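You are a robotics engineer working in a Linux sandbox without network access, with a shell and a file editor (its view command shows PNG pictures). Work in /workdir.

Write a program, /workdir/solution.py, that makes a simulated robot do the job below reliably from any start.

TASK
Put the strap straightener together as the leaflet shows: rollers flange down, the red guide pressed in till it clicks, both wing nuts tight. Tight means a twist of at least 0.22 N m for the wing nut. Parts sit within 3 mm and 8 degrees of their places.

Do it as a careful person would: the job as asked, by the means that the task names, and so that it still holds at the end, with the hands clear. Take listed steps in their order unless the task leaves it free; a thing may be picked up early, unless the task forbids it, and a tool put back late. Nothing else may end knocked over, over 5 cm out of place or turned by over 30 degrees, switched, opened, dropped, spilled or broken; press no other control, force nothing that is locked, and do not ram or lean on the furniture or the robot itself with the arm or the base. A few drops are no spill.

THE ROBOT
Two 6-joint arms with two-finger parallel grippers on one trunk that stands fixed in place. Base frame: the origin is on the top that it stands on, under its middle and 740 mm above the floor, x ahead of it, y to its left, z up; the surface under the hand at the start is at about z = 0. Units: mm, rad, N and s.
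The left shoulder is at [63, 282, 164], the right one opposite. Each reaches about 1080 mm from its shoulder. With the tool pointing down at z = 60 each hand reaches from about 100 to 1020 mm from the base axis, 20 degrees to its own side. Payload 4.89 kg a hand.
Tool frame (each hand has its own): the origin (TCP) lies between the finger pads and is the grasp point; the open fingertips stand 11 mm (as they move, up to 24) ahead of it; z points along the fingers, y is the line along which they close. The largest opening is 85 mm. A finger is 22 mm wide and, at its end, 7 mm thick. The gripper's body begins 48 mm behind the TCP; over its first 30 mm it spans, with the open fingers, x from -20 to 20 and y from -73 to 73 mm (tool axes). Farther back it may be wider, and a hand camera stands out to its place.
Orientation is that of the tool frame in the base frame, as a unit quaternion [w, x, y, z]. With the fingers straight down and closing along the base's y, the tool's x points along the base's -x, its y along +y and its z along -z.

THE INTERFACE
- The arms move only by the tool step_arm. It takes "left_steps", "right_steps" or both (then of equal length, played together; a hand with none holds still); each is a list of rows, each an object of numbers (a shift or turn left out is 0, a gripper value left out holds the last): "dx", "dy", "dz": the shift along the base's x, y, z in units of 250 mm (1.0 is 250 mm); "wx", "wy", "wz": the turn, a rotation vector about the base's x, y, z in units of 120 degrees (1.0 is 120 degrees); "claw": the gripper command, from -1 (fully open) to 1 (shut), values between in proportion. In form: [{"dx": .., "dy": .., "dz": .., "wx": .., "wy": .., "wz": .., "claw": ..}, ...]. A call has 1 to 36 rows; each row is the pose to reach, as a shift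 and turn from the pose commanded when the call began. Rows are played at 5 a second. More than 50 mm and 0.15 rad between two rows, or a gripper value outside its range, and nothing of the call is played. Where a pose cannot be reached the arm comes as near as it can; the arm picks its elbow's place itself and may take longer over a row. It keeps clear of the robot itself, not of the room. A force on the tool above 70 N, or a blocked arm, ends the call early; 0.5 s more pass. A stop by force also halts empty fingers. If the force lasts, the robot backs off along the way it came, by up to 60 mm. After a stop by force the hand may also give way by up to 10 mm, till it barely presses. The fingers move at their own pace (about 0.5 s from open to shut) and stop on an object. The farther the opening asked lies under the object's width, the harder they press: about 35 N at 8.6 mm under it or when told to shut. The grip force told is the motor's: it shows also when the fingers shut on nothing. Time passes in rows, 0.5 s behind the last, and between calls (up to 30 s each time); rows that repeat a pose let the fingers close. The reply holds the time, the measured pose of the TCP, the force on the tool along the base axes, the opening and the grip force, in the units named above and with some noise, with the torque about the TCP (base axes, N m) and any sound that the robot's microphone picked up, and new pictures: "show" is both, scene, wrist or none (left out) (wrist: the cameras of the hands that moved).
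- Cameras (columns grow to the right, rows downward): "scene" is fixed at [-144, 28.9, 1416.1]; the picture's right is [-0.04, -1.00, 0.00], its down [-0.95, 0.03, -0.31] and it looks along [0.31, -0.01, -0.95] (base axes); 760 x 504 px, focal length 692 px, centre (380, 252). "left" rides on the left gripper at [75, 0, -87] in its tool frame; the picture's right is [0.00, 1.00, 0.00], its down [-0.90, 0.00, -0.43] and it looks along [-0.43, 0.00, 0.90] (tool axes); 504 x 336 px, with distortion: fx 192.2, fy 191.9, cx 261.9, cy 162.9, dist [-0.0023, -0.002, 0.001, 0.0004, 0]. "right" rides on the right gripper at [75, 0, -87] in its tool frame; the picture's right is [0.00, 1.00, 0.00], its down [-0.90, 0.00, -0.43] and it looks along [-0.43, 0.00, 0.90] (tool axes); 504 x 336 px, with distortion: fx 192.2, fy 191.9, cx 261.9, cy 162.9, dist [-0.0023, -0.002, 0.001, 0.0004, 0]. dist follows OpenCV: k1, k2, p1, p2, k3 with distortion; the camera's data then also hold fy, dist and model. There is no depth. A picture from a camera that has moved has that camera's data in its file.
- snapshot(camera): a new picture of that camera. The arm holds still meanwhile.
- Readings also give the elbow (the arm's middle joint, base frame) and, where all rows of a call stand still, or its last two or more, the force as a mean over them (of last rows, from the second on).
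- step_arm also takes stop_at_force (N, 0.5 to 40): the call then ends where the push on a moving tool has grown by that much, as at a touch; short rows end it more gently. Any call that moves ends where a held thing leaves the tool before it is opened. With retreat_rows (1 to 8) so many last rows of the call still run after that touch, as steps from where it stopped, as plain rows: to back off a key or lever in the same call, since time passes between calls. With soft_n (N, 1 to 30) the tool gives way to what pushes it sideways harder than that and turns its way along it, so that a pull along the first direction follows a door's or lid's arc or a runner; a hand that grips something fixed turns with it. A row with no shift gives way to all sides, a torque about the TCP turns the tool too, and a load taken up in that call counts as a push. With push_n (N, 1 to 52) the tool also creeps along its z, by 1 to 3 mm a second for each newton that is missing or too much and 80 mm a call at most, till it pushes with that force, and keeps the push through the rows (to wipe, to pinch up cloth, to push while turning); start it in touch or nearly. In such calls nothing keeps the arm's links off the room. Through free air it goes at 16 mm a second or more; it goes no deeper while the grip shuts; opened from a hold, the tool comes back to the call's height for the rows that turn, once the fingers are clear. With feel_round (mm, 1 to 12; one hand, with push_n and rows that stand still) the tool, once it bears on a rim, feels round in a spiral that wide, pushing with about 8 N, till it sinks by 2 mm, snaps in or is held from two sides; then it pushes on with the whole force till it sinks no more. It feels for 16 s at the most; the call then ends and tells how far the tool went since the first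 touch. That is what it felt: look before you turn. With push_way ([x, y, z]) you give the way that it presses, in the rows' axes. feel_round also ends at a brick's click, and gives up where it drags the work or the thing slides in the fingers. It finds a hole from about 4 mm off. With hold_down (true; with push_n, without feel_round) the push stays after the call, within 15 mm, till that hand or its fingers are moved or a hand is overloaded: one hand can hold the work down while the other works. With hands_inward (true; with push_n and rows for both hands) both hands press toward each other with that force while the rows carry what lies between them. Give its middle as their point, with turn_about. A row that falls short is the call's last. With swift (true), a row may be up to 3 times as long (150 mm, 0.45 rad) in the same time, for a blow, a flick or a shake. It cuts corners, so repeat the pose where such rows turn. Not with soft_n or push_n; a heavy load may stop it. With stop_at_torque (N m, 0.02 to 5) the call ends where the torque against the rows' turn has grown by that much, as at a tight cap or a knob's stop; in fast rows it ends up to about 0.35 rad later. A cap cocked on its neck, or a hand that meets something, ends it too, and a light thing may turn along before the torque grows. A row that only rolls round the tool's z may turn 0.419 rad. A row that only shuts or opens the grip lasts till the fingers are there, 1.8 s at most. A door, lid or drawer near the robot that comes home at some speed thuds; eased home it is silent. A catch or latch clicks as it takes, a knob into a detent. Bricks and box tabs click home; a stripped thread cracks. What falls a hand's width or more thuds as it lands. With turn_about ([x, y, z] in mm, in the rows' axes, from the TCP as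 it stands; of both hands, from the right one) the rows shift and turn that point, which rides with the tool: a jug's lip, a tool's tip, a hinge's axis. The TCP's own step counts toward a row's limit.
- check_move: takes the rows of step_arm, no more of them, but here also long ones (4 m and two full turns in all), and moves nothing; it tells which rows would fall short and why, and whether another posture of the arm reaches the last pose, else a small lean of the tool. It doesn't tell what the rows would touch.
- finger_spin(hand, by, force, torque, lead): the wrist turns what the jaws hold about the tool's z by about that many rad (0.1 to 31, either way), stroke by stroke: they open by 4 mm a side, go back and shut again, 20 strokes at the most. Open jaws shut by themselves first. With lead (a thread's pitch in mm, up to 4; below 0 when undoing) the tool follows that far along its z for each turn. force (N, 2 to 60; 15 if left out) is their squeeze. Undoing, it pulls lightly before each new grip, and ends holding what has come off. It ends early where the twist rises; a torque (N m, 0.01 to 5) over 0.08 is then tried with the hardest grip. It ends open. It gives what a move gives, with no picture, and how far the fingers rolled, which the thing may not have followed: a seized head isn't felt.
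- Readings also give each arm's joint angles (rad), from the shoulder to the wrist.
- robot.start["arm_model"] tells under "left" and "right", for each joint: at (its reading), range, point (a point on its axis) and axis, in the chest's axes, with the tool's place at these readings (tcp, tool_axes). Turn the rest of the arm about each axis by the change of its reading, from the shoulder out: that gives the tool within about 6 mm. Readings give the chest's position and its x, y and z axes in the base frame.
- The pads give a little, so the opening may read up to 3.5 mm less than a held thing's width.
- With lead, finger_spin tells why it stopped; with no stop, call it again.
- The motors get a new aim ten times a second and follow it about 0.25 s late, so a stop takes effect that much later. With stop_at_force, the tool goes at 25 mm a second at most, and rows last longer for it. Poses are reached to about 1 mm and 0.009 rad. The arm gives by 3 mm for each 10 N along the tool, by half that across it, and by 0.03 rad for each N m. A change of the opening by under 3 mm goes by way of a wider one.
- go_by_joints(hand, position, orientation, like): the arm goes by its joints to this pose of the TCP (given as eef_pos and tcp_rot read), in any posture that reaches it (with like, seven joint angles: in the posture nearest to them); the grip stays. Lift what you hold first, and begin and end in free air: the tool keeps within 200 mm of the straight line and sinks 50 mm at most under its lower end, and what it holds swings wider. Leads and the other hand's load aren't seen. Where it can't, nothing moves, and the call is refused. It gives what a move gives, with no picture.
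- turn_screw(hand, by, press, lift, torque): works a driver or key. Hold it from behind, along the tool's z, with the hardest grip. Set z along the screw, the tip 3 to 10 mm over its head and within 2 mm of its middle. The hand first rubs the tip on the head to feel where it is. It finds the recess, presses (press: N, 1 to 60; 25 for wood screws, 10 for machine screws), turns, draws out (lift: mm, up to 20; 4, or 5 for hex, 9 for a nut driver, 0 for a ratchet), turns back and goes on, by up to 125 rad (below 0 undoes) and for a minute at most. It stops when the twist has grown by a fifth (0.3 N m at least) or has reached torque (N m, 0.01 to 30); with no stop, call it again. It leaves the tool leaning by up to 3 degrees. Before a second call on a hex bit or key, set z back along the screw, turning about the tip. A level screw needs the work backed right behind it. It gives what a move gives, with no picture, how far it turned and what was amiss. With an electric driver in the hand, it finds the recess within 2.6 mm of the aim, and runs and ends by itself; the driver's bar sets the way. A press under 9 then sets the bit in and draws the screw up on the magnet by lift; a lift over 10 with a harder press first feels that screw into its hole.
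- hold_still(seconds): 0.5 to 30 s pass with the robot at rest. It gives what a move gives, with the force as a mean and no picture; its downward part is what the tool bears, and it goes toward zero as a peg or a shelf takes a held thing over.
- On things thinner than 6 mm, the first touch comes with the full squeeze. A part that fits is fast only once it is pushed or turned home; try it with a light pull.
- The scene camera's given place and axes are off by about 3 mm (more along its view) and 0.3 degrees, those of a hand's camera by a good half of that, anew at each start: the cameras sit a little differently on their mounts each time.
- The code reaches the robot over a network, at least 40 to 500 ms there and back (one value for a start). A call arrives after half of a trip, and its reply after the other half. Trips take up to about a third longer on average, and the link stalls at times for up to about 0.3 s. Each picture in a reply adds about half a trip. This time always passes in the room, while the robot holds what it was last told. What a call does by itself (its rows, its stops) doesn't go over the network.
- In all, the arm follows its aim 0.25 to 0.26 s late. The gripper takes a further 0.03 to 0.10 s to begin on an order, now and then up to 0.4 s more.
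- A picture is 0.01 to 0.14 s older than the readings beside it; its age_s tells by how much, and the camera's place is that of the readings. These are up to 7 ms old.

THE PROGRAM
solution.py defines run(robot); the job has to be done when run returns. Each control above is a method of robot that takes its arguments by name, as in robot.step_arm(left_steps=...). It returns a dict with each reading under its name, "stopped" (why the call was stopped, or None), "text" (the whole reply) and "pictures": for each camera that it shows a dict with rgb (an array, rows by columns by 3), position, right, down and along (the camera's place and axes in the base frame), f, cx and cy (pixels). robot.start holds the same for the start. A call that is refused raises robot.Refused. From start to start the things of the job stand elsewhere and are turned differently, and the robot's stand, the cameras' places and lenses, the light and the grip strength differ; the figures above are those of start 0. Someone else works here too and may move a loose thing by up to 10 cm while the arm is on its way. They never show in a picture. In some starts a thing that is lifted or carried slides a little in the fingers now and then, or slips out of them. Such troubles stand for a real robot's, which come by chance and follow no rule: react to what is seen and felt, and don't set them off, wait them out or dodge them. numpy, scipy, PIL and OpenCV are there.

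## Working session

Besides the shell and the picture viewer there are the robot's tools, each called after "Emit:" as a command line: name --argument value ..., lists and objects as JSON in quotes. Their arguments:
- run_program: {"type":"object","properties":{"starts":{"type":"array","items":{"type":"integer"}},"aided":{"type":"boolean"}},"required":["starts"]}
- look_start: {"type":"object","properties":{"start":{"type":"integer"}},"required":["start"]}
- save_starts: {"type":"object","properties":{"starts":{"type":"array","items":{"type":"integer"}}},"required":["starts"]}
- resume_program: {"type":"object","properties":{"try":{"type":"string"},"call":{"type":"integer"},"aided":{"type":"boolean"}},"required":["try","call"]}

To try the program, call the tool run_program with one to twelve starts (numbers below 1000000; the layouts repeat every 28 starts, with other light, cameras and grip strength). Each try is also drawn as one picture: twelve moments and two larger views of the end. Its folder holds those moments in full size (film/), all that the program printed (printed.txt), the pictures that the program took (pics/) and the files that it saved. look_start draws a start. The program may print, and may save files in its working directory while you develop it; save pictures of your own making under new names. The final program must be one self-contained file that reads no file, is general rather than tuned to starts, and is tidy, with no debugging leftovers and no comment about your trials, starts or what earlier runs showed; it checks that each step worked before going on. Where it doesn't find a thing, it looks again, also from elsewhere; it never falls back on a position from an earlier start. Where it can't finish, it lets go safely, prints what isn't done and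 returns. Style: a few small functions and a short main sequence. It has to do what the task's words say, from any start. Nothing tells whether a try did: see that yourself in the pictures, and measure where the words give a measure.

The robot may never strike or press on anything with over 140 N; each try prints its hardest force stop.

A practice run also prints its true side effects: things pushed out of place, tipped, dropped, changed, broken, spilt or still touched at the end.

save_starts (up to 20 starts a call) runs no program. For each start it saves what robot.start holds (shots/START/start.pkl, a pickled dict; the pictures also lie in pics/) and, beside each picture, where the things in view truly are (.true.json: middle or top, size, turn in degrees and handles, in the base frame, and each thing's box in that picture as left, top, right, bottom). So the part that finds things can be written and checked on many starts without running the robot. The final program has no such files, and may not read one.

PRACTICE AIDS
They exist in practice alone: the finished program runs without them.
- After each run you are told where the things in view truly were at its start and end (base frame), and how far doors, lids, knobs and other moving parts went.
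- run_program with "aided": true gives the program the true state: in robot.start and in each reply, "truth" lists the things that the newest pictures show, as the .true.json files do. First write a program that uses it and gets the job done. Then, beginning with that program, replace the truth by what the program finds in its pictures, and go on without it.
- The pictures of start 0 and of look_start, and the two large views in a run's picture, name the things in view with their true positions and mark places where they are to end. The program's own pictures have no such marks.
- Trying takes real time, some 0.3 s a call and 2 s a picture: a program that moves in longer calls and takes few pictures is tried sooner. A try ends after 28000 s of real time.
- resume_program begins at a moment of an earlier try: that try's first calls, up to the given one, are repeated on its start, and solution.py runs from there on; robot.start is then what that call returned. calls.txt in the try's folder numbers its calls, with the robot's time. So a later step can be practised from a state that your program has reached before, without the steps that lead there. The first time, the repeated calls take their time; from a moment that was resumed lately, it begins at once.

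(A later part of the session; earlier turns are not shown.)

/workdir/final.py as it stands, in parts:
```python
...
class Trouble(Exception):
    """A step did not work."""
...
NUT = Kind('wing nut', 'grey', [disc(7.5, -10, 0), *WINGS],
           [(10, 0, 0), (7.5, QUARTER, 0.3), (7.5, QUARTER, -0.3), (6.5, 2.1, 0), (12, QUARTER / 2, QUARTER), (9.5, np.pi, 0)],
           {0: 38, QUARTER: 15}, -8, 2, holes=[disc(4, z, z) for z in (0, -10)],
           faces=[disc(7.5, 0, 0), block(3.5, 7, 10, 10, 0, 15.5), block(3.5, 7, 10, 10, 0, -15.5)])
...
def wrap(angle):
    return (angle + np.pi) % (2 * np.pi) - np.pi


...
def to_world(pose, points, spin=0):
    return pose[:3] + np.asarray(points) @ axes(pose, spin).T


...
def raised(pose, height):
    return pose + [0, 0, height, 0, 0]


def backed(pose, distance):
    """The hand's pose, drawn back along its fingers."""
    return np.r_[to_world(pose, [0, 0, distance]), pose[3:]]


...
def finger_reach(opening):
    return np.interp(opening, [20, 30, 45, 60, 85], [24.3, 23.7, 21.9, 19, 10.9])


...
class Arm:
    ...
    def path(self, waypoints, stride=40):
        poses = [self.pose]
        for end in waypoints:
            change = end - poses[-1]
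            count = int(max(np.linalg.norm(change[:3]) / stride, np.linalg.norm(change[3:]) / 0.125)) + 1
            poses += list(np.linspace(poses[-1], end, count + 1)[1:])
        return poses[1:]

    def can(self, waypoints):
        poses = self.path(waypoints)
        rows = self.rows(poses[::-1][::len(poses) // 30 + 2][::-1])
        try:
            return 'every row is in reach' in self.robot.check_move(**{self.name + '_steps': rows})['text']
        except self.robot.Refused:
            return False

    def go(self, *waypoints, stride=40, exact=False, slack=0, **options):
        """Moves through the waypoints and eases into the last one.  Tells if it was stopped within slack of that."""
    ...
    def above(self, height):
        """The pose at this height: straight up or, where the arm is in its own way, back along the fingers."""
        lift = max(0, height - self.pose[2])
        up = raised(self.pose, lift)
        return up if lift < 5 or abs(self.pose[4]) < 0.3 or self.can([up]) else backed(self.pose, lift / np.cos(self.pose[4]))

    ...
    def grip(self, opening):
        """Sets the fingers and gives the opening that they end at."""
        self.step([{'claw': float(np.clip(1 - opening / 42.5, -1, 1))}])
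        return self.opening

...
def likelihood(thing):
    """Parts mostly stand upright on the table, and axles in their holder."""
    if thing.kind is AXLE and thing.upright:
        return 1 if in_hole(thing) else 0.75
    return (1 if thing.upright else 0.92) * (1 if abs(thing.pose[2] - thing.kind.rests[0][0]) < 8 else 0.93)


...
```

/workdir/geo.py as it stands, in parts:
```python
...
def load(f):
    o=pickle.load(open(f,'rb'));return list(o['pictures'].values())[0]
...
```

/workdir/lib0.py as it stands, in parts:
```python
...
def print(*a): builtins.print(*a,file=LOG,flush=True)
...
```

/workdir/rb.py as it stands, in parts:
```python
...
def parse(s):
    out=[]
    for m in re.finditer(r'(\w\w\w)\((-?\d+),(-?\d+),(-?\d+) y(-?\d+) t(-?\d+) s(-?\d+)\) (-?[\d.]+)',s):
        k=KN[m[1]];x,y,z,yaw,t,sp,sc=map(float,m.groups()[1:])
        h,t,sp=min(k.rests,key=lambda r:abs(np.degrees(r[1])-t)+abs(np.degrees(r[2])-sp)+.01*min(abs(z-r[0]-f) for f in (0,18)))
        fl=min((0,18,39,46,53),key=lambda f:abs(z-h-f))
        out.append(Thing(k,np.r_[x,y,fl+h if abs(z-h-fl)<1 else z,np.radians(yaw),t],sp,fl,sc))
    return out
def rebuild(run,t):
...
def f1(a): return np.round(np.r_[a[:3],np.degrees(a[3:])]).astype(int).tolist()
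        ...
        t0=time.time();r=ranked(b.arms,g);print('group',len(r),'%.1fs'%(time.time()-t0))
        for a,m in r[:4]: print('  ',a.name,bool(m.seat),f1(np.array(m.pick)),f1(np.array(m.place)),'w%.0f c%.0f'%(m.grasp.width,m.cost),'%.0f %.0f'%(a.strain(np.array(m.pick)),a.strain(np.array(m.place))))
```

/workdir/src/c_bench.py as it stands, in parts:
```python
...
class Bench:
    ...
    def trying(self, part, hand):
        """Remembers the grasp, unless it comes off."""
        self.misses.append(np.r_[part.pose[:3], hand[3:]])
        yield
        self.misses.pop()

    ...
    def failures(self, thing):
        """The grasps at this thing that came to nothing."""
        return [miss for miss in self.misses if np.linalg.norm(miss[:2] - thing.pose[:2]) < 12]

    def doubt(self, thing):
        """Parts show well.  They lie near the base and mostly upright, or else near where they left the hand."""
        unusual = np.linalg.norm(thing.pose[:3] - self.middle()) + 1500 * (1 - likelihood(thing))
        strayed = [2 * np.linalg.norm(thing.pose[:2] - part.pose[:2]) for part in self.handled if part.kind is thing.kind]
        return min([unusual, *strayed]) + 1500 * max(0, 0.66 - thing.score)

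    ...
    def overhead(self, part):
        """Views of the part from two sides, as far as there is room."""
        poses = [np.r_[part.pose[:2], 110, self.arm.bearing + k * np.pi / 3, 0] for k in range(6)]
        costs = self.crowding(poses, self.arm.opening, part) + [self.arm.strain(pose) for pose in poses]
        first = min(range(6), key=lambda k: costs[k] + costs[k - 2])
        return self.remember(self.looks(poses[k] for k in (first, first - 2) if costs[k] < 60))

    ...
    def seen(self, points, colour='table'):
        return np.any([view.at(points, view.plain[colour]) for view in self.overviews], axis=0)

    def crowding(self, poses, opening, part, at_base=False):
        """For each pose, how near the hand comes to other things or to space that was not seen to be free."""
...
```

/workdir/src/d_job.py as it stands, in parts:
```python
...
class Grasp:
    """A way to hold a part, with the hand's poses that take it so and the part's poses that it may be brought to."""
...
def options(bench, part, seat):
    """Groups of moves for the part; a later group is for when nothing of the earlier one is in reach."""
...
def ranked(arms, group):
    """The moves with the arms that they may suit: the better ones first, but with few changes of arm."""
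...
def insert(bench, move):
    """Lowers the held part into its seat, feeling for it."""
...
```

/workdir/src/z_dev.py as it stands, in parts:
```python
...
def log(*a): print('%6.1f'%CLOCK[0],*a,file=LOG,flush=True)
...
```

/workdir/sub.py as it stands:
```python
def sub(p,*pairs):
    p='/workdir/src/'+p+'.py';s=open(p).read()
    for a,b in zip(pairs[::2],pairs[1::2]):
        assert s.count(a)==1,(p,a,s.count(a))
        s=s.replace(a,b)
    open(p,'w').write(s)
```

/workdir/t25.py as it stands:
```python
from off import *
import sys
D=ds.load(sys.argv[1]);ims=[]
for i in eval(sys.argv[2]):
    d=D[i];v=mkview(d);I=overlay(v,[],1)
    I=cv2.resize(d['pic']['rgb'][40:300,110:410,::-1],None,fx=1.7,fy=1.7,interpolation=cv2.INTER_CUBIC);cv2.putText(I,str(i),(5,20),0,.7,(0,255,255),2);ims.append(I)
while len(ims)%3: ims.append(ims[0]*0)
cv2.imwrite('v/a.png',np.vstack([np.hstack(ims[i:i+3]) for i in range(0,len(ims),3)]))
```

```bash
cd /workdir && grep "fell short\|out of reach" runs/032_start49/log.txt | grep "out of reach" | head -3 | cut -c1-700; echo; awk '$1>1430' runs/032_start52/log.txt | grep -v "PIC\|TRACK\|ONBASE" | cut -c1-620 | head -14; echo; grep -h "out of reach, app" runs/032_start5[34]/log.txt | cut -c1-500; echo; grep -n "check_move" runs/032_start49/calls.txt | head -2 | cut -c1-300
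```

```text
 446.2 r pick_up/approach/travel/go/step {} [242.2, 303.6, 198.9] w 21.9 F [-0.1, -0.1, 0.1]  right hand out of reach, approached as far as the arm can: row 2 (row 2: joint 3 at its end (1 is at the shoulder); short by 5.0 mm and 0.052 rad) T [0.05, -0.05, 0.02]
 498.4 r pick_up/approach/travel/go/step {} [239.1, 306.1, 199.6] w 22.1 F [-0.6, -0.8, 0.0]  right hand out of reach, approached as far as the arm can: row 22 (row 22: joint 3 at its end (1 is at the shoulder); short by 2.0 mm and 0.052 rad) T [0.07, 0.03, -0.01]
 620.8 r pick_up/approach/travel/go/step {} [240.1, 306.9, 201.3] w 22.2 F [0.1, -0.4, -0.3]  right hand out of reach, approached as far as the arm can: row 11 (row 11: joint 3 at its end (1 is at the shoulder); short by 4.0 mm and 0.052 rad) T [-0.01, 0.01, 0.02]

1433.5 l pick_up/grip/step {} [115.9, -303.4, 34.0] w 11.3 F [-1.9, 8.0, 17.2]  T [0.0, -0.04, -0.03]
1433.5 TROUBLE pick_up the fingers did not close on the part
1458.4 THINGS win(121,-332,6 y122 t120 s0) 0.44 spa(239,-423,26 y-62 t90 s0) 0.44 axl(-42,-87,23 y-119 t0 s0) 0.50 axl(517,-452,4 y-91 t90 s0) 0.60 axl(22,362,23 y127 t0 s0) 0.36 axl(710,292,28 y166 t0 s0) 0.50
1458.4 SURVEY 1111111111111110 cpu 184
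1572.8 TROUBLE choose/plan no grasp is in reach
1595.9 THINGS axl(519,-489,4 y-88 t90 s0) 0.51 spa(430,-690,8 y-86 t90 s0) 0.35 spa(239,-416,26 y26 t90 s0) 0.38 spa(288,-415,26 y43 t90 s0) 0.37 axl(-41,-87,23 y-118 t0 s0) 0.50 win(121,-332,6 y122 t120 s0) 0.44 axl(517,-452,4 y-91 t90 s0) 0.60 axl(22,362,23 y127 t0 s0) 0.36 axl(710,292,28 y166 t0 s0) 0.50
1595.9 SURVEY 1111111111111110 cpu 195
1623.5 PLAN win(121,-332,6 y122 t120 s0) 0.44 left RELAY [132.7, -324.1, 27.2, -148.5, 22.5] [307.6, 154.1, 27.1, 390.0, 22.5] w 21.024188234189523 cost 115 checks 39
1631.1 PLAN win(120,-331,6 y123 t120 s0) 0.48 left RELAY [132.1, -323.6, 27.2, -146.5, 22.5] [307.6, 154.1, 27.1, 390.0, 22.5] w 21.02418823418958 cost 114 checks 7
1637.6 FINE win(120,-332,6 y123 t120 s0) 0.46 [ 0.09 -0.09 -0.01]
1644.2 l pick_up/grip/step {} [132.8, -323.5, 28.7] w 14.9 F [-0.3, 1.1, 1.9]  T [0.02, 0.03, 0.0]
1644.2 TROUBLE pick_up the fingers did not close on the part
1646.9 l let_go/rise/go/step {} [132.8, -323.9, 36.2] w 19.8 F [0.3, 0.7, 0.0]  left hand out of reach, approached as far as the arm can: row 2 (row 2: the arm would meet the robot's body; short by 8.0 mm and 0.0 rad) T [-0.01, -0.05, -0.02]
1646.9 TROUBLE let_go/rise/go the arm fell short

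4329.7 l rise/go/step {} [298.7, -418.2, 220.1] w 81.4 F [0.0, 0.6, -0.3]  left hand out of reach, approached as far as the arm can: row 1 (row 1: joint 3 at its end (1 is at the shoulder); short by 7.0 mm and 0.0 rad) T [0.02, -0.01, 0.04]
1108.2 l pick_up/approach/travel/go/step {} [320.6, -227.5, 199.7] w 28.9 F [-0.5, 0.2, 1.0]  left hand out of reach, approached as far as the arm can: row 10 (row 10: joint 3 at its end (1 is at the shoulder); short by 3.0 mm and 0.035 rad) T [0.02, 0.02, 0.0]

1:1 0.1 s check_move
4:4 9.3 s check_move
```

```bash
cd /workdir && ./ev 032_start50 870 1500 230 | grep -v "SURVEY\|sweep\|comb" | grep -v "THINGS\|SHOWS" | head -24; echo; ./ev 032_start53 842 1500 230 | grep -v "SURVEY\|sweep\|comb" | grep -v "THINGS\|SHOWS" | head -24
```

```text
 870.8 TROUBLE  DROPPED wing nut 14 at [310.0, 144.1, 124.9, 6.0, 0.2] way
 890.2 ONBASE win(253,110,64 y-85 t0 s0) 0.30 [-86.4  22.5  64.1]
 890.2 PLAN win(309,142,10 y95 t0 s0) 0.66 right seat [309.2, 142.4, 26.3, 185.3, 0.0] [262.6, 111.6, 80.3, -181.1, 0.0] w 15 cost 58
 900.3 PIC 113 choose/look [309.3, 142.3, 97.4, 185.4, 0.1]
 900.3 PLAN win(309,142,10 y-85 t0 s0) 0.74 right seat [309.4, 142.3, 26.3, 185.0, 0.0] [262.6, 111.6, 80.3, -181.1, 0.0] w 15 cost 58
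 903.5 PIC 114 pick_up/look [309.8, 142.5, 52.1, 184.9, 0.1] ('wing nut', [-0.3, -0.5, -42.1], 0)
 907.4 r pick_up/go/step {'stop_at_force': 8} [308.4, 142.3, 37.5] w 28.7 F [-0.2, 0.0, 1.5] stopped in row 4 (right hand): TOUCH
 907.4 TROUBLE pick_up/go stopped in row 4 (right hand): TOUCH
 926.6 ONBASE win(258,109,64 y-75 t0 s0) 0.19 [-85.4  27.5  63.7]
 926.6 PLAN win(309,143,10 y-84 t0 s0) 0.66 right seat [309.1, 142.5, 26.3, 5.6, 0.0] [262.7, 111.6, 80.3, -1.1, 0.0] w 15 cost 58
 940.5 PIC 120 choose/look [308.9, 142.6, 96.8, 5.3, 0.1]
 940.5 PLAN win(309,143,10 y96 t0 s0) 0.75 right seat [309.2, 143.1, 26.3, 5.6, 0.0] [262.7, 111.6, 80.3, -1.1, 0.0] w 15 cost 58
 943.7 PIC 121 pick_up/look [310.0, 144.2, 53.4, 5.7, -0.2] ('wing nut', [0.1, -1.2, -43.4], 0)
 947.6 r pick_up/go/step {'stop_at_force': 8} [309.2, 143.0, 37.7] w 28.9 F [-0.6, -0.3, 2.3] stopped in row 4 (right hand): TOUCH
 947.6 TROUBLE pick_up/go stopped in row 4 (right hand): TOUCH
 969.0 ONBASE win(252,107,65 y-78 t0 s0) 0.28 [-83.6  22.1  65.2]
 969.0 PLAN win(155,-81,10 y28 t0 s0) 0.56 right seat [155.4, -81.1, 26.3, 118.1, 0.0] [262.4, 111.7, 80.3, -181.1, 0.0] w 15 cost 0
 979.4 PIC 127 choose/look [155.2, -81.4, 96.5, 118.0, 0.0]
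 979.4 PLAN win(155,-82,10 y29 t0 s0) 0.48 right seat [154.9, -82.1, 26.3, 118.9, 0.0] [262.4, 111.7, 80.3, -181.1, 0.0] w 15 cost 0
 982.5 PIC 128 pick_up/look [154.8, -81.6, 52.5, 118.6, 0.2] ('wing nut', [-1.1, -0.9, -42.5], 0)
 993.6 PIC 129 insert/look [262.6, 111.5, 124.8, 187.2, -0.3] ('wing nut', [-0.4, -0.4, -15.8], 0)
1000.7 r insert/press/step {'push_n': 10, 'feel_round': 4} [263.3, 111.5, 79.3] w 15.2 F [0.1, -0.3, 0.5] stopped in row 4 (right hand): it sank and bears again, or is held from two sides;  the right tool went since the first touc
1005.9 r tighten/roll/step {'stop_at_torque': 0.25} [263.7, 111.6, 78.8] w 15.2 F [-0.1, -0.1, -2.8] 
1016.2 r tighten/roll/step {'stop_at_torque': 0.25} [263.3, 111.7, 73.3] w 15.4 F [-0.1, -0.2, -0.4] 

 842.0 TROUBLE  DROPPED wing nut 14 at [144.7, 39.3, 125.5, 196.8, -17.5] lift
 859.7 ONBASE win(191,63,50 y78 t45 s90) 0.22 [70.2 57.1 50.5]
 859.7 PLAN win(183,71,10 y193 t0 s0) 0.60 right seat [183.0, 70.9, 24.7, 12.6, 0.0] [219.5, -95.1, 78.7, 91.3, 0.0] w 38 cost 57
 871.4 PIC 112 choose/look [183.6, 71.3, 95.1, 12.2, -0.2]
 871.4 PLAN win(182,71,10 y12 t0 s0) 0.71 right seat [182.5, 71.4, 24.7, 192.2, 0.0] [219.5, -95.1, 78.7, 91.3, 0.0] w 38 cost 48
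 880.8 PIC 113 pick_up/look [181.2, 70.3, 50.7, 192.4, 0.4] ('wing nut', [-1.6, -2.5, -40.7], 0)
 884.6 r pick_up/go/step {'stop_at_force': 8} [182.8, 72.3, 38.6] w 52.1 F [-0.1, 1.0, 2.6] stopped in row 4 (right hand): TOUCH
 884.6 TROUBLE pick_up/go stopped in row 4 (right hand): TOUCH
 903.9 ONBASE win(191,63,49 y80 t45 s90) 0.17 [70.8 57.4 48.5]
 903.9 PLAN win(183,71,10 y13 t0 s0) 0.62 right seat [182.9, 70.9, 24.7, 192.6, 0.0] [219.4, -95.0, 78.7, 91.3, 0.0] w 38 cost 68
 921.1 PIC 119 choose/look [182.8, 70.5, 94.4, 192.6, 0.1]
 921.1 PLAN win(182,72,10 y13 t0 s0) 0.68 right seat [182.4, 72.0, 24.7, 192.6, 0.0] [219.4, -95.0, 78.7, 91.3, 0.0] w 38 cost 64
 924.3 PIC 120 pick_up/look [182.5, 71.7, 52.2, 192.5, 0.1] ('wing nut', [0.1, -1.4, -42.2], 0)
 928.1 r pick_up/go/step {'stop_at_force': 8} [183.2, 72.4, 38.3] w 51.6 F [0.0, 0.2, 2.1] stopped in row 3 (right hand): TOUCH
 928.1 TROUBLE pick_up/go stopped in row 3 (right hand): TOUCH
 947.1 ONBASE win(190,65,45 y83 t45 s90) 0.17 [72.1 58.  44.5]
 947.1 PLAN win(183,71,10 y193 t0 s0) 0.61 right seat [182.8, 70.9, 24.7, 13.2, 0.0] [219.5, -95.0, 78.7, 91.3, 0.0] w 38 cost 59
 958.2 PIC 126 choose/look [183.5, 71.7, 93.7, 13.1, 0.2]
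 958.2 PLAN win(183,71,10 y13 t0 s0) 0.73 right seat [182.6, 71.1, 24.7, 12.8, 0.0] [219.5, -95.0, 78.7, 91.3, 0.0] w 38 cost 70
 961.3 PIC 127 pick_up/look [182.1, 70.6, 52.0, 12.9, -0.1] ('wing nut', [0.5, 2.4, -42.0], 0)
 965.1 r pick_up/go/step {'stop_at_force': 8} [182.8, 72.1, 38.7] w 52.2 F [-0.3, 0.2, 0.9] stopped in row 4 (right hand): TOUCH
 965.1 TROUBLE pick_up/go stopped in row 4 (right hand): TOUCH
 986.4 ONBASE win(190,58,24 y323 t45 s90) 0.20 [65.4 58.5 24. ]
1011.1 PLAN win(405,-252,10 y162 t0 s0) 0.59 right seat [404.5, -252.1, 24.7, -17.6, 0.0] [219.6, -94.9, 78.7, 91.2, 0.0] w 38 cost 0
```

```bash
cd /workdir && ./ev 032_start54 940 3600 200 | grep -v "sweep\|comb\|tighten/twist\|tighten/roll" | grep -v "THINGS\|SHOWS" | cut -c1-190 | awk '$1>1560' | head -75; python3 - <<'EOF'
import pickle,numpy as np
D=pickle.load(open('runs/032_start54/data.pkl','rb'));seen=[]
for i,d in enumerate(D):
    for x in d['truth'] or []:
        if x['name']=='wing nut' and i>105:
            k=(*np.round(np.array(x['centre'])/4),x['tilt']//20)
            if k not in seen: seen.append(k);print(i,round(d['clock']),x['centre'],x['tilt'])
print([(x['centre'],x['tilt']) for d in D[-4:] for x in d['truth'] or [] if x['name']=='wing nut'])
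EOF
```

```text
1565.0 PIC 153 pick_up/look [182.8, -293.2, 54.1, -34.1, 0.0] ('wing nut', [-0.8, -0.3, -44.1], 0)
1577.3 l step {} [158.4, -273.2, 126.1] w 20.5 F [-0.5, -0.5, 0.5]  heard: thud
1578.5 TROUBLE  DROPPED wing nut 15 at [182.6, -292.7, 125.5, -34.1, -13.9] lift
1602.1 ONBASE win(272,-127,64 y-100 t0 s0) 0.03 [83.8 31.9 64. ]
1602.1 SURVEY 1111111111111110 cpu 197
1602.1 PLAN win(136,-263,10 y54 t0 s0) 0.64 left seat [135.9, -262.7, 24.7, -125.7, 0.0] [272.3, -131.2, 78.7, -86.6, 0.0] w 38 cost 0
1614.8 PIC 159 choose/look [136.1, -262.6, 95.8, -125.7, 0.4]
1614.8 PLAN win(133,-266,10 y266 t0 s0) 0.58 left seat [133.4, -266.1, 26.3, -4.0, 0.0] [272.3, -131.2, 80.3, 3.4, 0.0] w 15 cost 0
1624.3 PIC 160 pick_up/look [133.9, -266.2, 52.4, -4.0, -0.2] ('wing nut', [2.0, 4.3, -42.4], 180)
1624.3 TROUBLE pick_up the part has gone
1649.7 ONBASE win(269,-126,64 y-101 t0 s0) 0.05 [82.6 30.  64. ]
1649.7 SURVEY 1111111111111110 cpu 206
1690.0 PLAN win(137,-262,10 y56 t180 s0) 0.67 right RELAY [120.4, -251.1, 23.1, 146.0, -56.2] [356.8, 106.1, 27.7, 120.0, 33.7] w 15 cost 7
1699.0 PIC 166 choose/look [74.5, -219.0, 61.0, 146.1, -56.4]
1719.7 PLAN win(144,-267,10 y236 t0 s0) 0.64 left seat [143.6, -266.9, 26.3, -33.8, 0.0] [272.2, -131.3, 80.3, 3.3, 0.0] w 15 cost 0
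1726.7 PIC 167 pick_up/look [142.7, -265.2, 51.4, -33.8, -0.0] ('wing nut', [-7.3, -1.1, -41.4], 180)
1740.3 PIC 168 insert/look [271.7, -130.9, 125.3, 75.5, -0.2] ('wing nut', [-5.3, 0.4, -17.3], 180)
1753.7 l insert/press/step {'push_n': 10, 'feel_round': 4} [273.8, -127.8, 71.4] w 14.7 F [-0.9, 1.1, 0.5] stopped in row 4 (left hand): it sank and bears again, or is held from two sides;  
1964.2 TROUBLE tighten the nut does not come tight
1986.6 ONCOVER win(275,-123,51 y253 t45 s90) 0.53 [81.9 35.7 50.9]
1986.6 SURVEY 1111111111111110 win(275,-123,51 y253 t45 s90) 0.53 cpu 229
1986.6 PLAN win(275,-123,51 y253 t45 s90) 0.53 left RELAY [275.2, -123.4, 68.3, -17.4, 0.0] [350.0, 89.5, 30.1, 360.0, 0.0] w 32.456201256462535 cost 130
2009.2 PIC 174 pick_up/look [274.1, -123.1, 95.9, -17.7, 0.1] ('wing nut', [0.3, -8.2, -39.9], 180)
2013.8 l pick_up/go/step {'stop_at_force': 8} [274.5, -123.1, 80.7] w 39.8 F [-0.4, 0.3, -0.4] stopped in row 4 (left hand): TOUCH
2013.8 TROUBLE pick_up/go stopped in row 4 (left hand): TOUCH
2038.2 ONCOVER win(275,-125,53 y256 t45 s90) 0.51 [82.7 35.6 52.6]
2038.2 SURVEY 1111111111111110 win(275,-125,53 y256 t45 s90) 0.51 cpu 242
2038.2 PLAN win(275,-125,53 y256 t45 s90) 0.51 left RELAY [275.1, -124.7, 70.0, -193.8, 0.0] [350.0, 89.0, 30.1, 570.0, 0.0] w 32.45620125646253 cost 118
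2053.3 PIC 180 pick_up/look [274.7, -124.0, 97.9, -193.8, -0.2] ('wing nut', [0.4, 6.2, -41.9], 180)
2057.9 l pick_up/go/step {'stop_at_force': 8} [276.4, -123.1, 80.9] w 40.3 F [-0.4, -0.3, 0.9] stopped in row 5 (left hand): TOUCH
2057.9 TROUBLE pick_up/go stopped in row 5 (left hand): TOUCH
2079.9 ONBASE win(272,-128,68 y-107 t0 s0) 0.32 [86.  32.8 68.3]
2079.9 SURVEY 111111111111111s cpu 250
2296.1 TROUBLE tighten the nut does not come tight
2318.2 ONBASE win(272,-131,65 y-86 t0 s0) 0.27 [88.7 31.9 65.2]
2318.2 SURVEY 1111111111111110 cpu 260
2462.8 PLAN win(514,377,12 y107 t45 s90) 0.65 right RELAY [501.0, 373.2, 27.6, 16.6, 22.5] [306.0, 178.7, 28.3, 360.0, 22.5] w 32.45620125646255 cost 197
2488.9 PIC 218 choose/look [474.2, 364.2, 93.9, 16.5, 22.7]
2488.9 TROUBLE choose/refind the part is not where it was seen
2515.2 ONBASE win(273,-131,65 y-89 t0 s0) 0.32 [88.3 32.4 65.4]
2515.2 SURVEY 111111111111111s cpu 311
2732.2 TROUBLE tighten the nut does not come tight
2757.1 ONBASE win(274,-132,64 y54 t0 s0) 0.34 [89.4 32.7 64.4]
2757.1 SURVEY 111111111111111s cpu 319
2984.0 TROUBLE tighten the nut does not come tight
3009.0 ONBASE win(274,-133,64 y23 t0 s0) 0.30 [90.2 33.1 63.7]
3009.0 SURVEY 1111111111111110 cpu 325
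3136.4 PLAN win(508,324,30 y100 t45 s90) 0.50 left RELAY [510.4, 309.8, 41.1, -80.3, -56.2] [321.2, -213.8, 28.2, 300.0, -11.2] w 15 cost 66
3151.0 PIC 254 choose/look [521.2, 252.7, 80.1, -80.0, -56.1]
3151.0 TROUBLE choose/refind the part is not where it was seen
3177.5 ONCOVER win(276,-122,52 y254 t45 s90) 0.50 [79.7 36.1 51.8]
3177.5 SURVEY 1111111111111110 win(276,-122,52 y254 t45 s90) 0.50 cpu 380
3177.5 PLAN win(276,-122,52 y254 t45 s90) 0.50 left RELAY [275.7, -122.4, 70.1, 74.4, 0.0] [290.0, -241.8, 31.0, 300.0, 0.0] w 14.81532510892714 cost 130
3199.8 PIC 260 pick_up/look [275.1, -122.6, 99.1, 74.3, 0.3] ('wing nut', [-8.9, -0.2, -43.1], 180)
3241.6 ONBASE win(269,-127,64 y-96 t0 s0) 0.04 [83.7 28.6 64.1]
3241.6 SURVEY 1111111111111110 cpu 394
3283.0 PLAN win(285,-234,10 y36 t180 s0) 0.50 right RELAY [295.0, -248.1, 25.5, -53.9, -45.0] [320.0, 194.2, 24.7, 270.0, 45.0] w 15 cost 10
3288.8 PIC 266 choose/overhead/remember/looks/look [283.9, -235.6, 109.9, -102.6, 0.1]
3299.0 PIC 267 choose/overhead/remember/looks/look [285.2, -232.4, 108.7, 136.9, 0.3]
3299.0 PLAN win(286,-235,10 y214 t180 s0) 0.62 right RELAY [295.2, -249.0, 25.5, -56.0, -45.0] [320.0, 194.2, 24.7, 270.0, 45.0] w 15 cost 10
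3328.3 PIC 268 pick_up/look [306.2, -266.3, 45.4, -55.9, -44.7]
3343.4 r set_down/go/step {'stop_at_force': 3} [320.9, 195.0, 36.3] w 15.2 F [0.2, 0.4, 0.1] stopped in row 3 (right hand): TOUCH
3367.5 ONBASE win(272,-127,64 y-100 t0 s0) 0.04 [83.8 30.8 64.1]
3367.5 SURVEY 1111111111111110 cpu 435
3367.5 PLAN win(321,202,10 y3 t0 s0) 0.62 right seat [320.7, 202.2, 24.7, 183.2, 0.0] [273.9, -131.2, 78.7, 93.5, 0.0] w 38 cost 0
3379.7 PIC 274 choose/look [320.5, 201.2, 94.5, 183.2, -0.1]
3379.7 PLAN win(322,202,10 y180 t0 s0) 0.76 right seat [321.5, 202.0, 24.7, -0.2, 0.0] [273.9, -131.2, 78.7, 93.5, 0.0] w 38 cost 0
3391.0 PIC 275 pick_up/look [321.6, 203.3, 52.3, -0.2, 0.1] ('wing nut', [-0.7, -0.3, -42.3], 0)
3406.4 PIC 276 insert/look [274.0, -130.2, 123.6, 163.6, -0.0] ('wing nut', [-0.9, -0.5, -13.6], 1)
3416.0 r insert/press/step {'push_n': 10, 'feel_round': 4} [272.8, -130.3, 77.1] w 37.6 F [0.8, 0.3, 0.9] stopped in row 4 (right hand): it sank and bears again, or is held from two sides;  
3569.9 PIC 277 look [273.0, -131.6, 124.8, 3.7, 0.1]
3592.9 SURVEY 1111111111111111 cpu 441
3598.7 END cpu 441
106 973 [83.0, -32.0, 10.0] 0
106 973 [182.0, -293.0, 10.0] 0
107 995 [320.0, -212.0, 10.0] 0
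114 1048 [319.0, -163.0, 10.0] 180
129 1190 [321.0, 147.0, 10.0] 180
137 1291 [321.0, 198.0, 10.0] 0
144 1343 [265.0, 45.0, 109.0] 2
145 1500 [263.0, 45.0, 56.0] 0
154 1581 [136.0, -262.0, 10.0] 180
168 1740 [270.0, -136.0, 108.0] 180
169 1969 [272.0, -131.0, 56.0] 180
175 2018 [273.0, -130.0, 56.0] 180
261 3221 [285.0, -234.0, 10.0] 180
269 3349 [321.0, 203.0, 10.0] 0
276 3406 [275.0, -130.0, 110.0] 1
277 3570 [272.0, -131.0, 56.0] 0
[([262.0, 45.0, 56.0], 0), ([272.0, -131.0, 56.0], 0), ([262.0, 45.0, 56.0], 0), ([272.0, -131.0, 56.0], 0), ([262.0, 45.0, 56.0], 0), ([272.0, -131.0, 56.0], 0), ([262.0, 45.0, 56.0], 0), ([272.0, -131.0, 56.0], 0)]
```

```bash
cd /workdir && grep -E "PLAN|TROUBLE" runs/032_start50/log.txt | awk '$1>1150' | sed 's/; the commanded.*//; s/ checks.*//' | cut -c1-175 | head -40; python3 - <<'EOF'
import re,glob,numpy as np
out=[]
for f in sorted(glob.glob('runs/03*/log.txt')):
    seat=None
    for l in open(f):
        m=re.search(r'PLAN (\w+)\(.* seat \[.*?\] \[(.*?)\]',l)
        if m: seat=(m[1],float(m[2].split(',')[2]))
        m=re.search(r"insert/press/step \{'push_n': 10.*?\} \[(.*?)\]",l)
        if m and seat and seat[0]=='win': out.append((round(float(m[1].split(',')[2])-seat[1],1),f[5:16]))
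out.sort();print(out[:8],out[-5:],len(out))
EOF
```

```text
1175.4 PLAN win(309,143,10 y-84 t0 s0) 0.67 right seat [309.2, 142.6, 26.3, 6.0, 0.0] [259.4, -64.2, 80.3, -0.8, 0.0] w 15 cost 79
1182.0 PLAN win(309,143,10 y-84 t0 s0) 0.76 right seat [309.2, 143.0, 26.3, 6.0, 0.0] [259.4, -64.2, 80.3, -0.8, 0.0] w 15 cost 78
1189.2 TROUBLE pick_up/go stopped in row 4 (right hand): the force on the tool changed by as much as was asked
1210.5 PLAN win(309,143,10 y-84 t0 s0) 0.67 right seat [309.0, 142.6, 26.3, 186.1, 0.0] [259.3, -64.2, 80.3, -180.9, 0.0] w 15 cost 79
1223.7 PLAN win(309,142,10 y-86 t0 s0) 0.74 right seat [309.3, 142.4, 26.3, 184.4, 0.0] [259.3, -64.2, 80.3, -180.9, 0.0] w 15 cost 83
1231.2 TROUBLE pick_up/go stopped in row 4 (right hand): the force on the tool changed by as much as was asked
1319.2 PLAN win(309,143,10 y97 t0 s0) 0.67 right seat [309.4, 142.9, 26.3, 6.6, 0.0] [259.3, -64.2, 80.3, -0.9, 0.0] w 15 cost 91
1344.3 PLAN win(309,143,10 y98 t0 s0) 0.76 right seat [309.1, 143.2, 26.3, 7.6, 0.0] [259.3, -64.2, 80.3, -0.9, 0.0] w 15 cost 90
1351.8 TROUBLE pick_up/go stopped in row 4 (right hand): the force on the tool changed by as much as was asked
1517.5 PLAN win(310,143,10 y96 t0 s0) 0.55 left seat [309.5, 143.2, 26.3, -174.0, 0.0] [259.4, -64.2, 80.3, -180.9, 0.0] w 15 cost 94
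1531.8 PLAN win(310,143,10 y-84 t0 s0) 0.68 left seat [310.2, 143.5, 26.3, -173.5, 0.0] [259.4, -64.2, 80.3, -180.9, 0.0] w 15 cost 91
1539.0 TROUBLE pick_up/go stopped in row 4 (left hand): the force on the tool changed by as much as was asked
1660.6 PLAN win(112,-541,8 y92 t90 s17) 0.72 right RELAY [112.3, -554.0, 24.4, -87.5, -45.0] [305.4, 225.1, 22.9, 330.0, 45.0] w 38 cost 108
1681.8 TROUBLE choose/refind the part is not where it was seen
1850.3 TROUBLE choose/plan no grasp is in reach
2025.5 PLAN win(309,143,10 y95 t0 s0) 0.67 right RELAY [308.2, 151.4, 25.7, -84.6, 22.5] [320.0, -134.7, 25.7, 270.0, 22.5] w 37.900000000000034 cost 132
2053.4 PLAN win(310,143,10 y-85 t0 s0) 0.70 right RELAY [308.9, 156.5, 25.7, 94.5, -22.5] [320.0, 230.3, 25.7, 450.0, -22.5] w 37.90000000000009 cost 135
2070.8 TROUBLE pick_up/go stopped in row 3 (right hand): the force on the tool changed by as much as was asked
2233.9 TROUBLE choose/plan no grasp is in reach
2327.6 TROUBLE choose/plan no grasp is in reach
2426.7 TROUBLE choose/plan no grasp is in reach
2601.7 TROUBLE choose/plan no grasp is in reach
2786.8 TROUBLE choose/find the part is not to be seen
2955.6 TROUBLE choose/find the part is not to be seen
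3138.3 TROUBLE choose/find the part is not to be seen
3328.6 TROUBLE choose/find the part is not to be seen
3514.4 TROUBLE choose/find the part is not to be seen
3704.2 TROUBLE choose/find the part is not to be seen
3877.2 TROUBLE choose/plan no grasp is in reach
4051.9 TROUBLE choose/find the part is not to be seen
[(-9.0, '031_start44'), (-8.9, '032_start54'), (-8.8, '031_start44'), (-4.6, '030_start32'), (-3.8, '032_start48'), (-3.5, '030_start36'), (-3.3, '030_start29'), (-3.0, '032_start48')] [(-0.1, '030_start33'), (0.0, '030_start30'), (0.2, '032_start54'), (1.6, '031_start39'), (4.7, '032_start51')] 48
```

```bash
cd /workdir && python3 - <<'EOF'
import pickle,numpy as np
D=pickle.load(open('runs/032_start50/data.pkl','rb'));seen=[]
for i,d in enumerate(D):
    for x in d['truth'] or []:
        if x['name'] in('handle block','plate rest') or 'handle' in x['name'] and x['centre'][1]>-560 or x['name']=='shopping basket':
            k=(x['name'],*np.round(np.array(x['centre'])/6))
            if k not in seen: seen.append(k);print(i,round(d['clock']),d['tag'],x)
EOF
awk '$1>1655 && $1<1700' runs/032_start50/log.txt | grep -v THINGS | cut -c1-200
```

```text
1 18 find_base/calibrate/looks/look {'name': 'plate rest', 'centre': [362.0, 63.0, 7.0], 'size': [152.0, 72.0, 14.0], 'yaw': -73.0, 'tilt': 0, 'foot_top_z': [0.0, 14.0]}
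1 18 find_base/calibrate/looks/look {'name': 'handle holder', 'centre': [260.0, -340.0, 12.0], 'size': [90.0, 144.0, 24.0], 'yaw': -90.0, 'tilt': 0, 'foot_top_z': [0.0, 24.0]}
2 22 find_base/calibrate/looks/look {'name': 'basket handle', 'centre': [260.0, -365.0, 65.0], 'size': [7.0, 114.0, 119.0], 'yaw': -90.0, 'tilt': 0, 'foot_top_z': [5.0, 124.0]}
10 53 sweep/remember/looks/look {'name': 'shopping basket', 'centre': [290.0, -540.0, 55.0], 'size': [179.0, 214.0, 110.0], 'yaw': -90.0, 'tilt': 0, 'foot_top_z': [0.0, 110.0]}
220 1682 choose/look {'name': 'shopping basket', 'centre': [297.0, -583.0, 55.0], 'size': [179.0, 214.0, 110.0], 'yaw': -79.0, 'tilt': 0, 'foot_top_z': [0.0, 110.0]}
220 1682 choose/look {'name': 'basket handle', 'centre': [290.0, -423.0, 65.0], 'size': [7.0, 114.0, 119.0], 'yaw': -60.0, 'tilt': 5, 'foot_top_z': [5.0, 124.0]}
220 1682 choose/look {'name': 'handle holder', 'centre': [275.0, -398.0, 12.0], 'size': [90.0, 144.0, 24.0], 'yaw': -60.0, 'tilt': 0, 'foot_top_z': [0.0, 24.0]}
1655.5 PIC 217 choose/find/sweep/remember/looks/look [290.9, -43.0, 219.6, 90.3, -0.2]
1658.0 PIC 218 choose/find/sweep/remember/looks/look [290.7, 127.3, 220.0, 89.7, -0.2]
1660.6 PIC 219 choose/find/sweep/remember/looks/look [289.2, 296.0, 220.3, 90.2, 0.2]
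1660.6 PLAN win(112,-541,8 y92 t90 s17) 0.72 right RELAY [112.3, -554.0, 24.4, -87.5, -45.0] [305.4, 225.1, 22.9, 330.0, 45.0] w 38 cost 108 checks 34
1681.0 r choose/approach/travel/go/step {} [115.1, -603.7, 83.3] w 52.7 F [0.4, 0.8, -0.5]  the right upper arm leant on something, up to 22 N T [0.04, -0.02, -0.02]
1681.8 PIC 220 choose/look [114.6, -603.5, 73.9, -87.6, -45.0]
1681.8 TROUBLE choose/refind the part is not where it was seen
1686.7 PIC 221 survey/looks/look [113.6, -602.7, 200.0, -87.8, -45.0]
1696.7 PIC 222 survey/looks/look [213.1, 37.2, 130.7, 178.7, -0.2]
```

View /workdir/runs/032_start50/film.png

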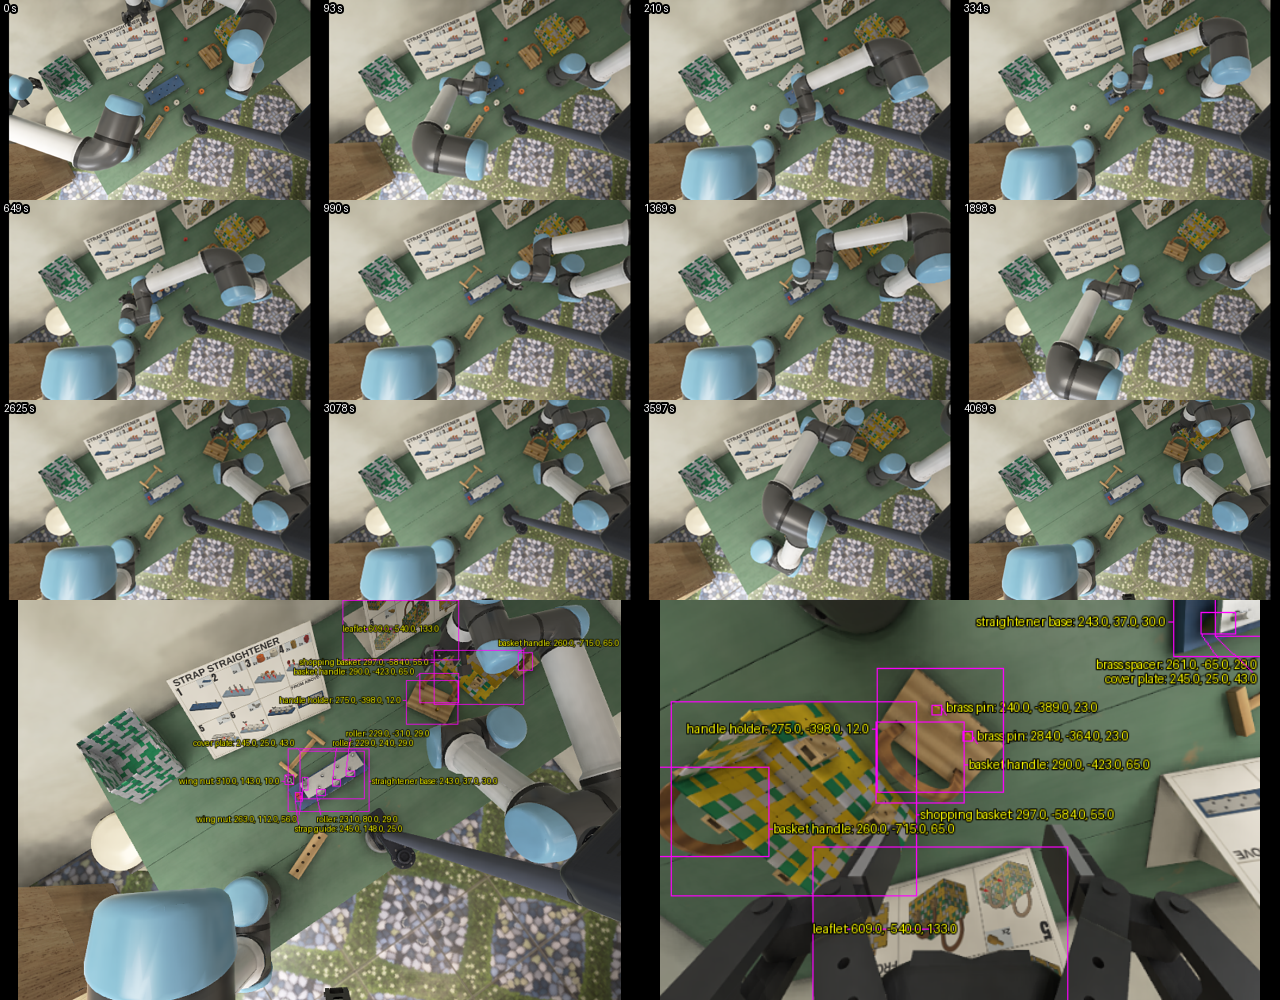

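```bash
cd /workdir && cp -r src src_032 && cat > /tmp/e4.py <<'EOF'
import sys;sys.path.insert(0,'/workdir')
from sub import sub
sub('b_arm','''    def path(self, waypoints, stride=40):
        poses = [self.pose]
        for end in waypoints:
            change = end - poses[-1]
            count = int(max(np.linalg.norm(change[:3]) / stride, np.linalg.norm(change[3:]) / 0.125)) + 1
''','''    def path(self, waypoints, stride=40, coarseness=1):
        poses = [self.pose]
        for end in waypoints:
            change = (end - poses[-1]) / coarseness
            count = int(max(np.linalg.norm(change[:3]) / stride, np.linalg.norm(change[3:]) / 0.125)) + 1
''','''        poses = self.path(waypoints)
        rows = self.rows(poses[::-1][::len(poses) // 30 + 2][::-1])
''','''        rows = self.rows(self.path(waypoints, coarseness=len(self.path(waypoints)) // 30 + 2))
''','''        up = raised(self.pose, lift)
        return up if lift < 5 or abs(self.pose[4]) < 0.3 or self.can([up]) else backed(self.pose, lift / np.cos(self.pose[4]))
''','''        way = [raised(self.pose, lift * share) for share in (0.1, 0.3, 1)]
        straight = lift < 5 or abs(self.pose[4]) < 0.15 or self.can(way)
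        return way[-1] if straight else backed(self.pose, lift / np.cos(self.pose[4]))
''','''        self.go(raised(self.pose, 7), raised(self.pose, 16), self.above(max(self.pose[2] + 28, height)), stride=30)
''','''        way = self.above(max(self.pose[2] + 28, height)) - self.pose
        self.go(*(self.pose + way * lift / way[2] for lift in (7, 16, way[2])), stride=30)
''')
sub('a_head','''def hand_points(opening):''','''def fingertips(pose, opening):
    return to_world(pose, [(0, side * opening / 2, -finger_reach(opening)) for side in (1, -1)])


def hand_points(opening):''')
sub('c_bench','''    def trying(self, part, hand):
        """Remembers the grasp, unless it comes off."""
        self.misses.append(np.r_[part.pose[:3], hand[3:]])
''','''    def trying(self, part, move=None):
        """Remembers the try at this part, unless it comes off."""
        self.misses.append((part, move))
''','''        """The grasps at this thing that came to nothing."""
        return [miss for miss in self.misses if np.linalg.norm(miss[:2] - thing.pose[:2]) < 12]
''','''        """The move of each try at this thing that came to nothing."""
        return [move for part, move in self.misses if np.linalg.norm(part.pose[:2] - thing.pose[:2]) < 12]
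''','''self.doubt(t) + 150 * len(self.failures(t))''','''self.doubt(t) + 120 * min(4, len(self.failures(t)))''')
sub('d_job','''    goals: list
    cost: float = 0

''','''    goals: list
    give: float = 6     # by which the part may be thinner in the fingers than was seen
    cost: float = 0

    @property
    def opening(self):
        return self.width + self.play

    def holds(self, opening):
        """Whether fingers that stop at this opening have the part between them."""
        return max(3, self.width - self.give) < opening < self.width + 5.5

''',
'''yield Grasp(width, 8, hold, [pick], goals, 100 + 4 * abs(side))''','''yield Grasp(width, 8, hold, [pick], goals, give=20, cost=100 + 4 * abs(side))''',
'''def moves(bench, part, grasps, seat=None):
    """The moves with these grasps for which there is room."""
    def roomy(poses, opening, failures=(), at_base=False):
        repeats = [sum(np.linalg.norm(wrap(pose - miss)[3:]) < 0.45 for miss in failures) for pose in poses]
        costs = bench.crowding(poses, opening, part, at_base) + 15 * np.array(repeats)
        return [(tuple(pose), cost) for pose, cost in zip(poses, costs) if cost < 100]

    for grasp in grasps:
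        picks = roomy(grasp.picks, grasp.width + grasp.play, bench.failures(part), part in bench.strays)
''','''def repetition(pose, opening, miss):
    """How much the hand's pose is like that of a failed move, in its turn and in the places of the fingertips."""
    apart = np.linalg.norm(fingertips(pose, opening)[0] - fingertips(miss.pick, miss.grasp.opening), axis=1).min()
    return 15 * (np.linalg.norm(wrap(pose - miss.pick)[3:]) < 0.45) + 30 * np.exp(-(apart / 5) ** 2)


def moves(bench, part, grasps, seat=None):
    """The moves with these grasps for which there is room."""
    def roomy(poses, opening, misses=(), at_base=False):
        costs = bench.crowding(poses, opening, part, at_base)
        costs += [sum(repetition(pose, opening, miss) for miss in misses if miss) for pose in poses]
        return [(tuple(pose), cost) for pose, cost in zip(poses, costs) if cost < 100]

    for grasp in grasps:
        picks = roomy(grasp.picks, grasp.opening, bench.failures(part), part in bench.strays)
''',
'''    with bench.trying(part, part.pose):''','''    with bench.trying(part):''',
'''    bench.arm.grip(move.grasp.width + move.grasp.play)''','''    bench.arm.grip(move.grasp.opening)''',
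'''    with bench.trying(part, move.pick):
        views = bench.overhead(part) if likelihood(part) < 1 else []    # one picture would not tell how it lies
''','''    with bench.trying(part, move):
        # One picture would not tell how an unusual part lies, nor which way up a nut stands.
        views = bench.overhead(part) if likelihood(part) < 1 or part.kind is NUT else []
''',
'''    if not max(3, grasp.width - 6) < arm.grip(0) < grasp.width + 5.5:''','''    if not grasp.holds(arm.grip(0)):''',
'''        if arm.opening > max(3, move.grasp.width - 6):''','''        if move.grasp.holds(arm.opening):''',
'''    with bench.trying(move.part, move.pick):''','''    with bench.trying(move.part, move):''',
'''        home = short < max(4, seat.depth / 2)''','''        if seat.kind is NUT and short < -7:
            raise Trouble('the nut does not sit on the thread')
        home = short < max(4, seat.depth / 2)''')
EOF
python3 /tmp/e4.py && ./mk z_dev && cat > t53.py <<'EOF'
# what the planner tries, one failure after the other
from rb import *
b,D,L=rebuild(sys.argv[1],float(sys.argv[2]))
p=parse([l for l in L if 'PLAN' in l][-1])[0];b.things=[t for t in b.things if np.linalg.norm(t.pose[:2]-p.pose[:2])>10]+[p]
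seat=[s for s in b.seats if not s.filled][0];b.handled=[p]
for k in range(7):
    r=next((r for g in options(b,p,seat) if (r:=ranked(b.arms,g))),None)
    if not r: print('none');break
    a,m=r[0];m=replace(m,pick=np.array(m.pick));print(a.name,bool(m.seat),f1(m.pick),'w%.0f c%.0f'%(m.grasp.width,m.cost),fingertips(m.pick,m.grasp.opening).round().tolist(),len(r));b.misses.append((p,m))
EOF
(python3 t53.py 032_start50 900.3 > /tmp/a.txt 2>&1 & python3 t53.py 032_start53 871.4 > /tmp/b.txt 2>&1; wait); cat /tmp/a.txt; echo; cat /tmp/b.txt; python3 t25.py 032_start50 "[113,114,120]"
```

```text
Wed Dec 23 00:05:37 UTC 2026
right True [309, 142, 26, -175, 0] w15 c58 [[310.0, 128.0, 3.0], [308.0, 156.0, 3.0]] 16
right True [309, 142, 26, 5, 0] w15 c88 [[308.0, 156.0, 3.0], [310.0, 128.0, 3.0]] 12
right True [309, 142, 25, 95, 0] w38 c95 [[283.0, 140.0, 4.0], [335.0, 144.0, 4.0]] 8
right False [309, 147, 27, -85, 0] w38 c155 [[331.0, 149.0, 5.0], [286.0, 145.0, 5.0]] 940
right False [304, 142, 28, 185, 0] w15 c178 [[305.0, 130.0, 4.0], [303.0, 153.0, 4.0]] 901
right False [314, 142, 28, 5, 0] w15 c192 [[313.0, 154.0, 4.0], [315.0, 131.0, 4.0]] 593
right False [308, 156, 26, 95, -22] w38 c188 [[286.0, 145.0, 6.0], [331.0, 149.0, 6.0]] 473

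right True [182, 71, 25, 192, 0] w38 c44 [[187.0, 46.0, 4.0], [177.0, 96.0, 4.0]] 8
right True [182, 71, 25, 12, 0] w38 c77 [[177.0, 96.0, 4.0], [187.0, 46.0, 4.0]] 8
right False [177, 70, 27, 192, 0] w38 c154 [[182.0, 48.0, 5.0], [172.0, 92.0, 5.0]] 832
right False [177, 70, 27, 12, 0] w38 c186 [[172.0, 92.0, 5.0], [182.0, 48.0, 5.0]] 616
right False [185, 57, 27, 282, -22] w15 c177 [[194.0, 68.0, 5.0], [172.0, 64.0, 5.0]] 400
right False [179, 85, 27, 102, -22] w15 c195 [[170.0, 74.0, 5.0], [192.0, 78.0, 5.0]] 134
none
```

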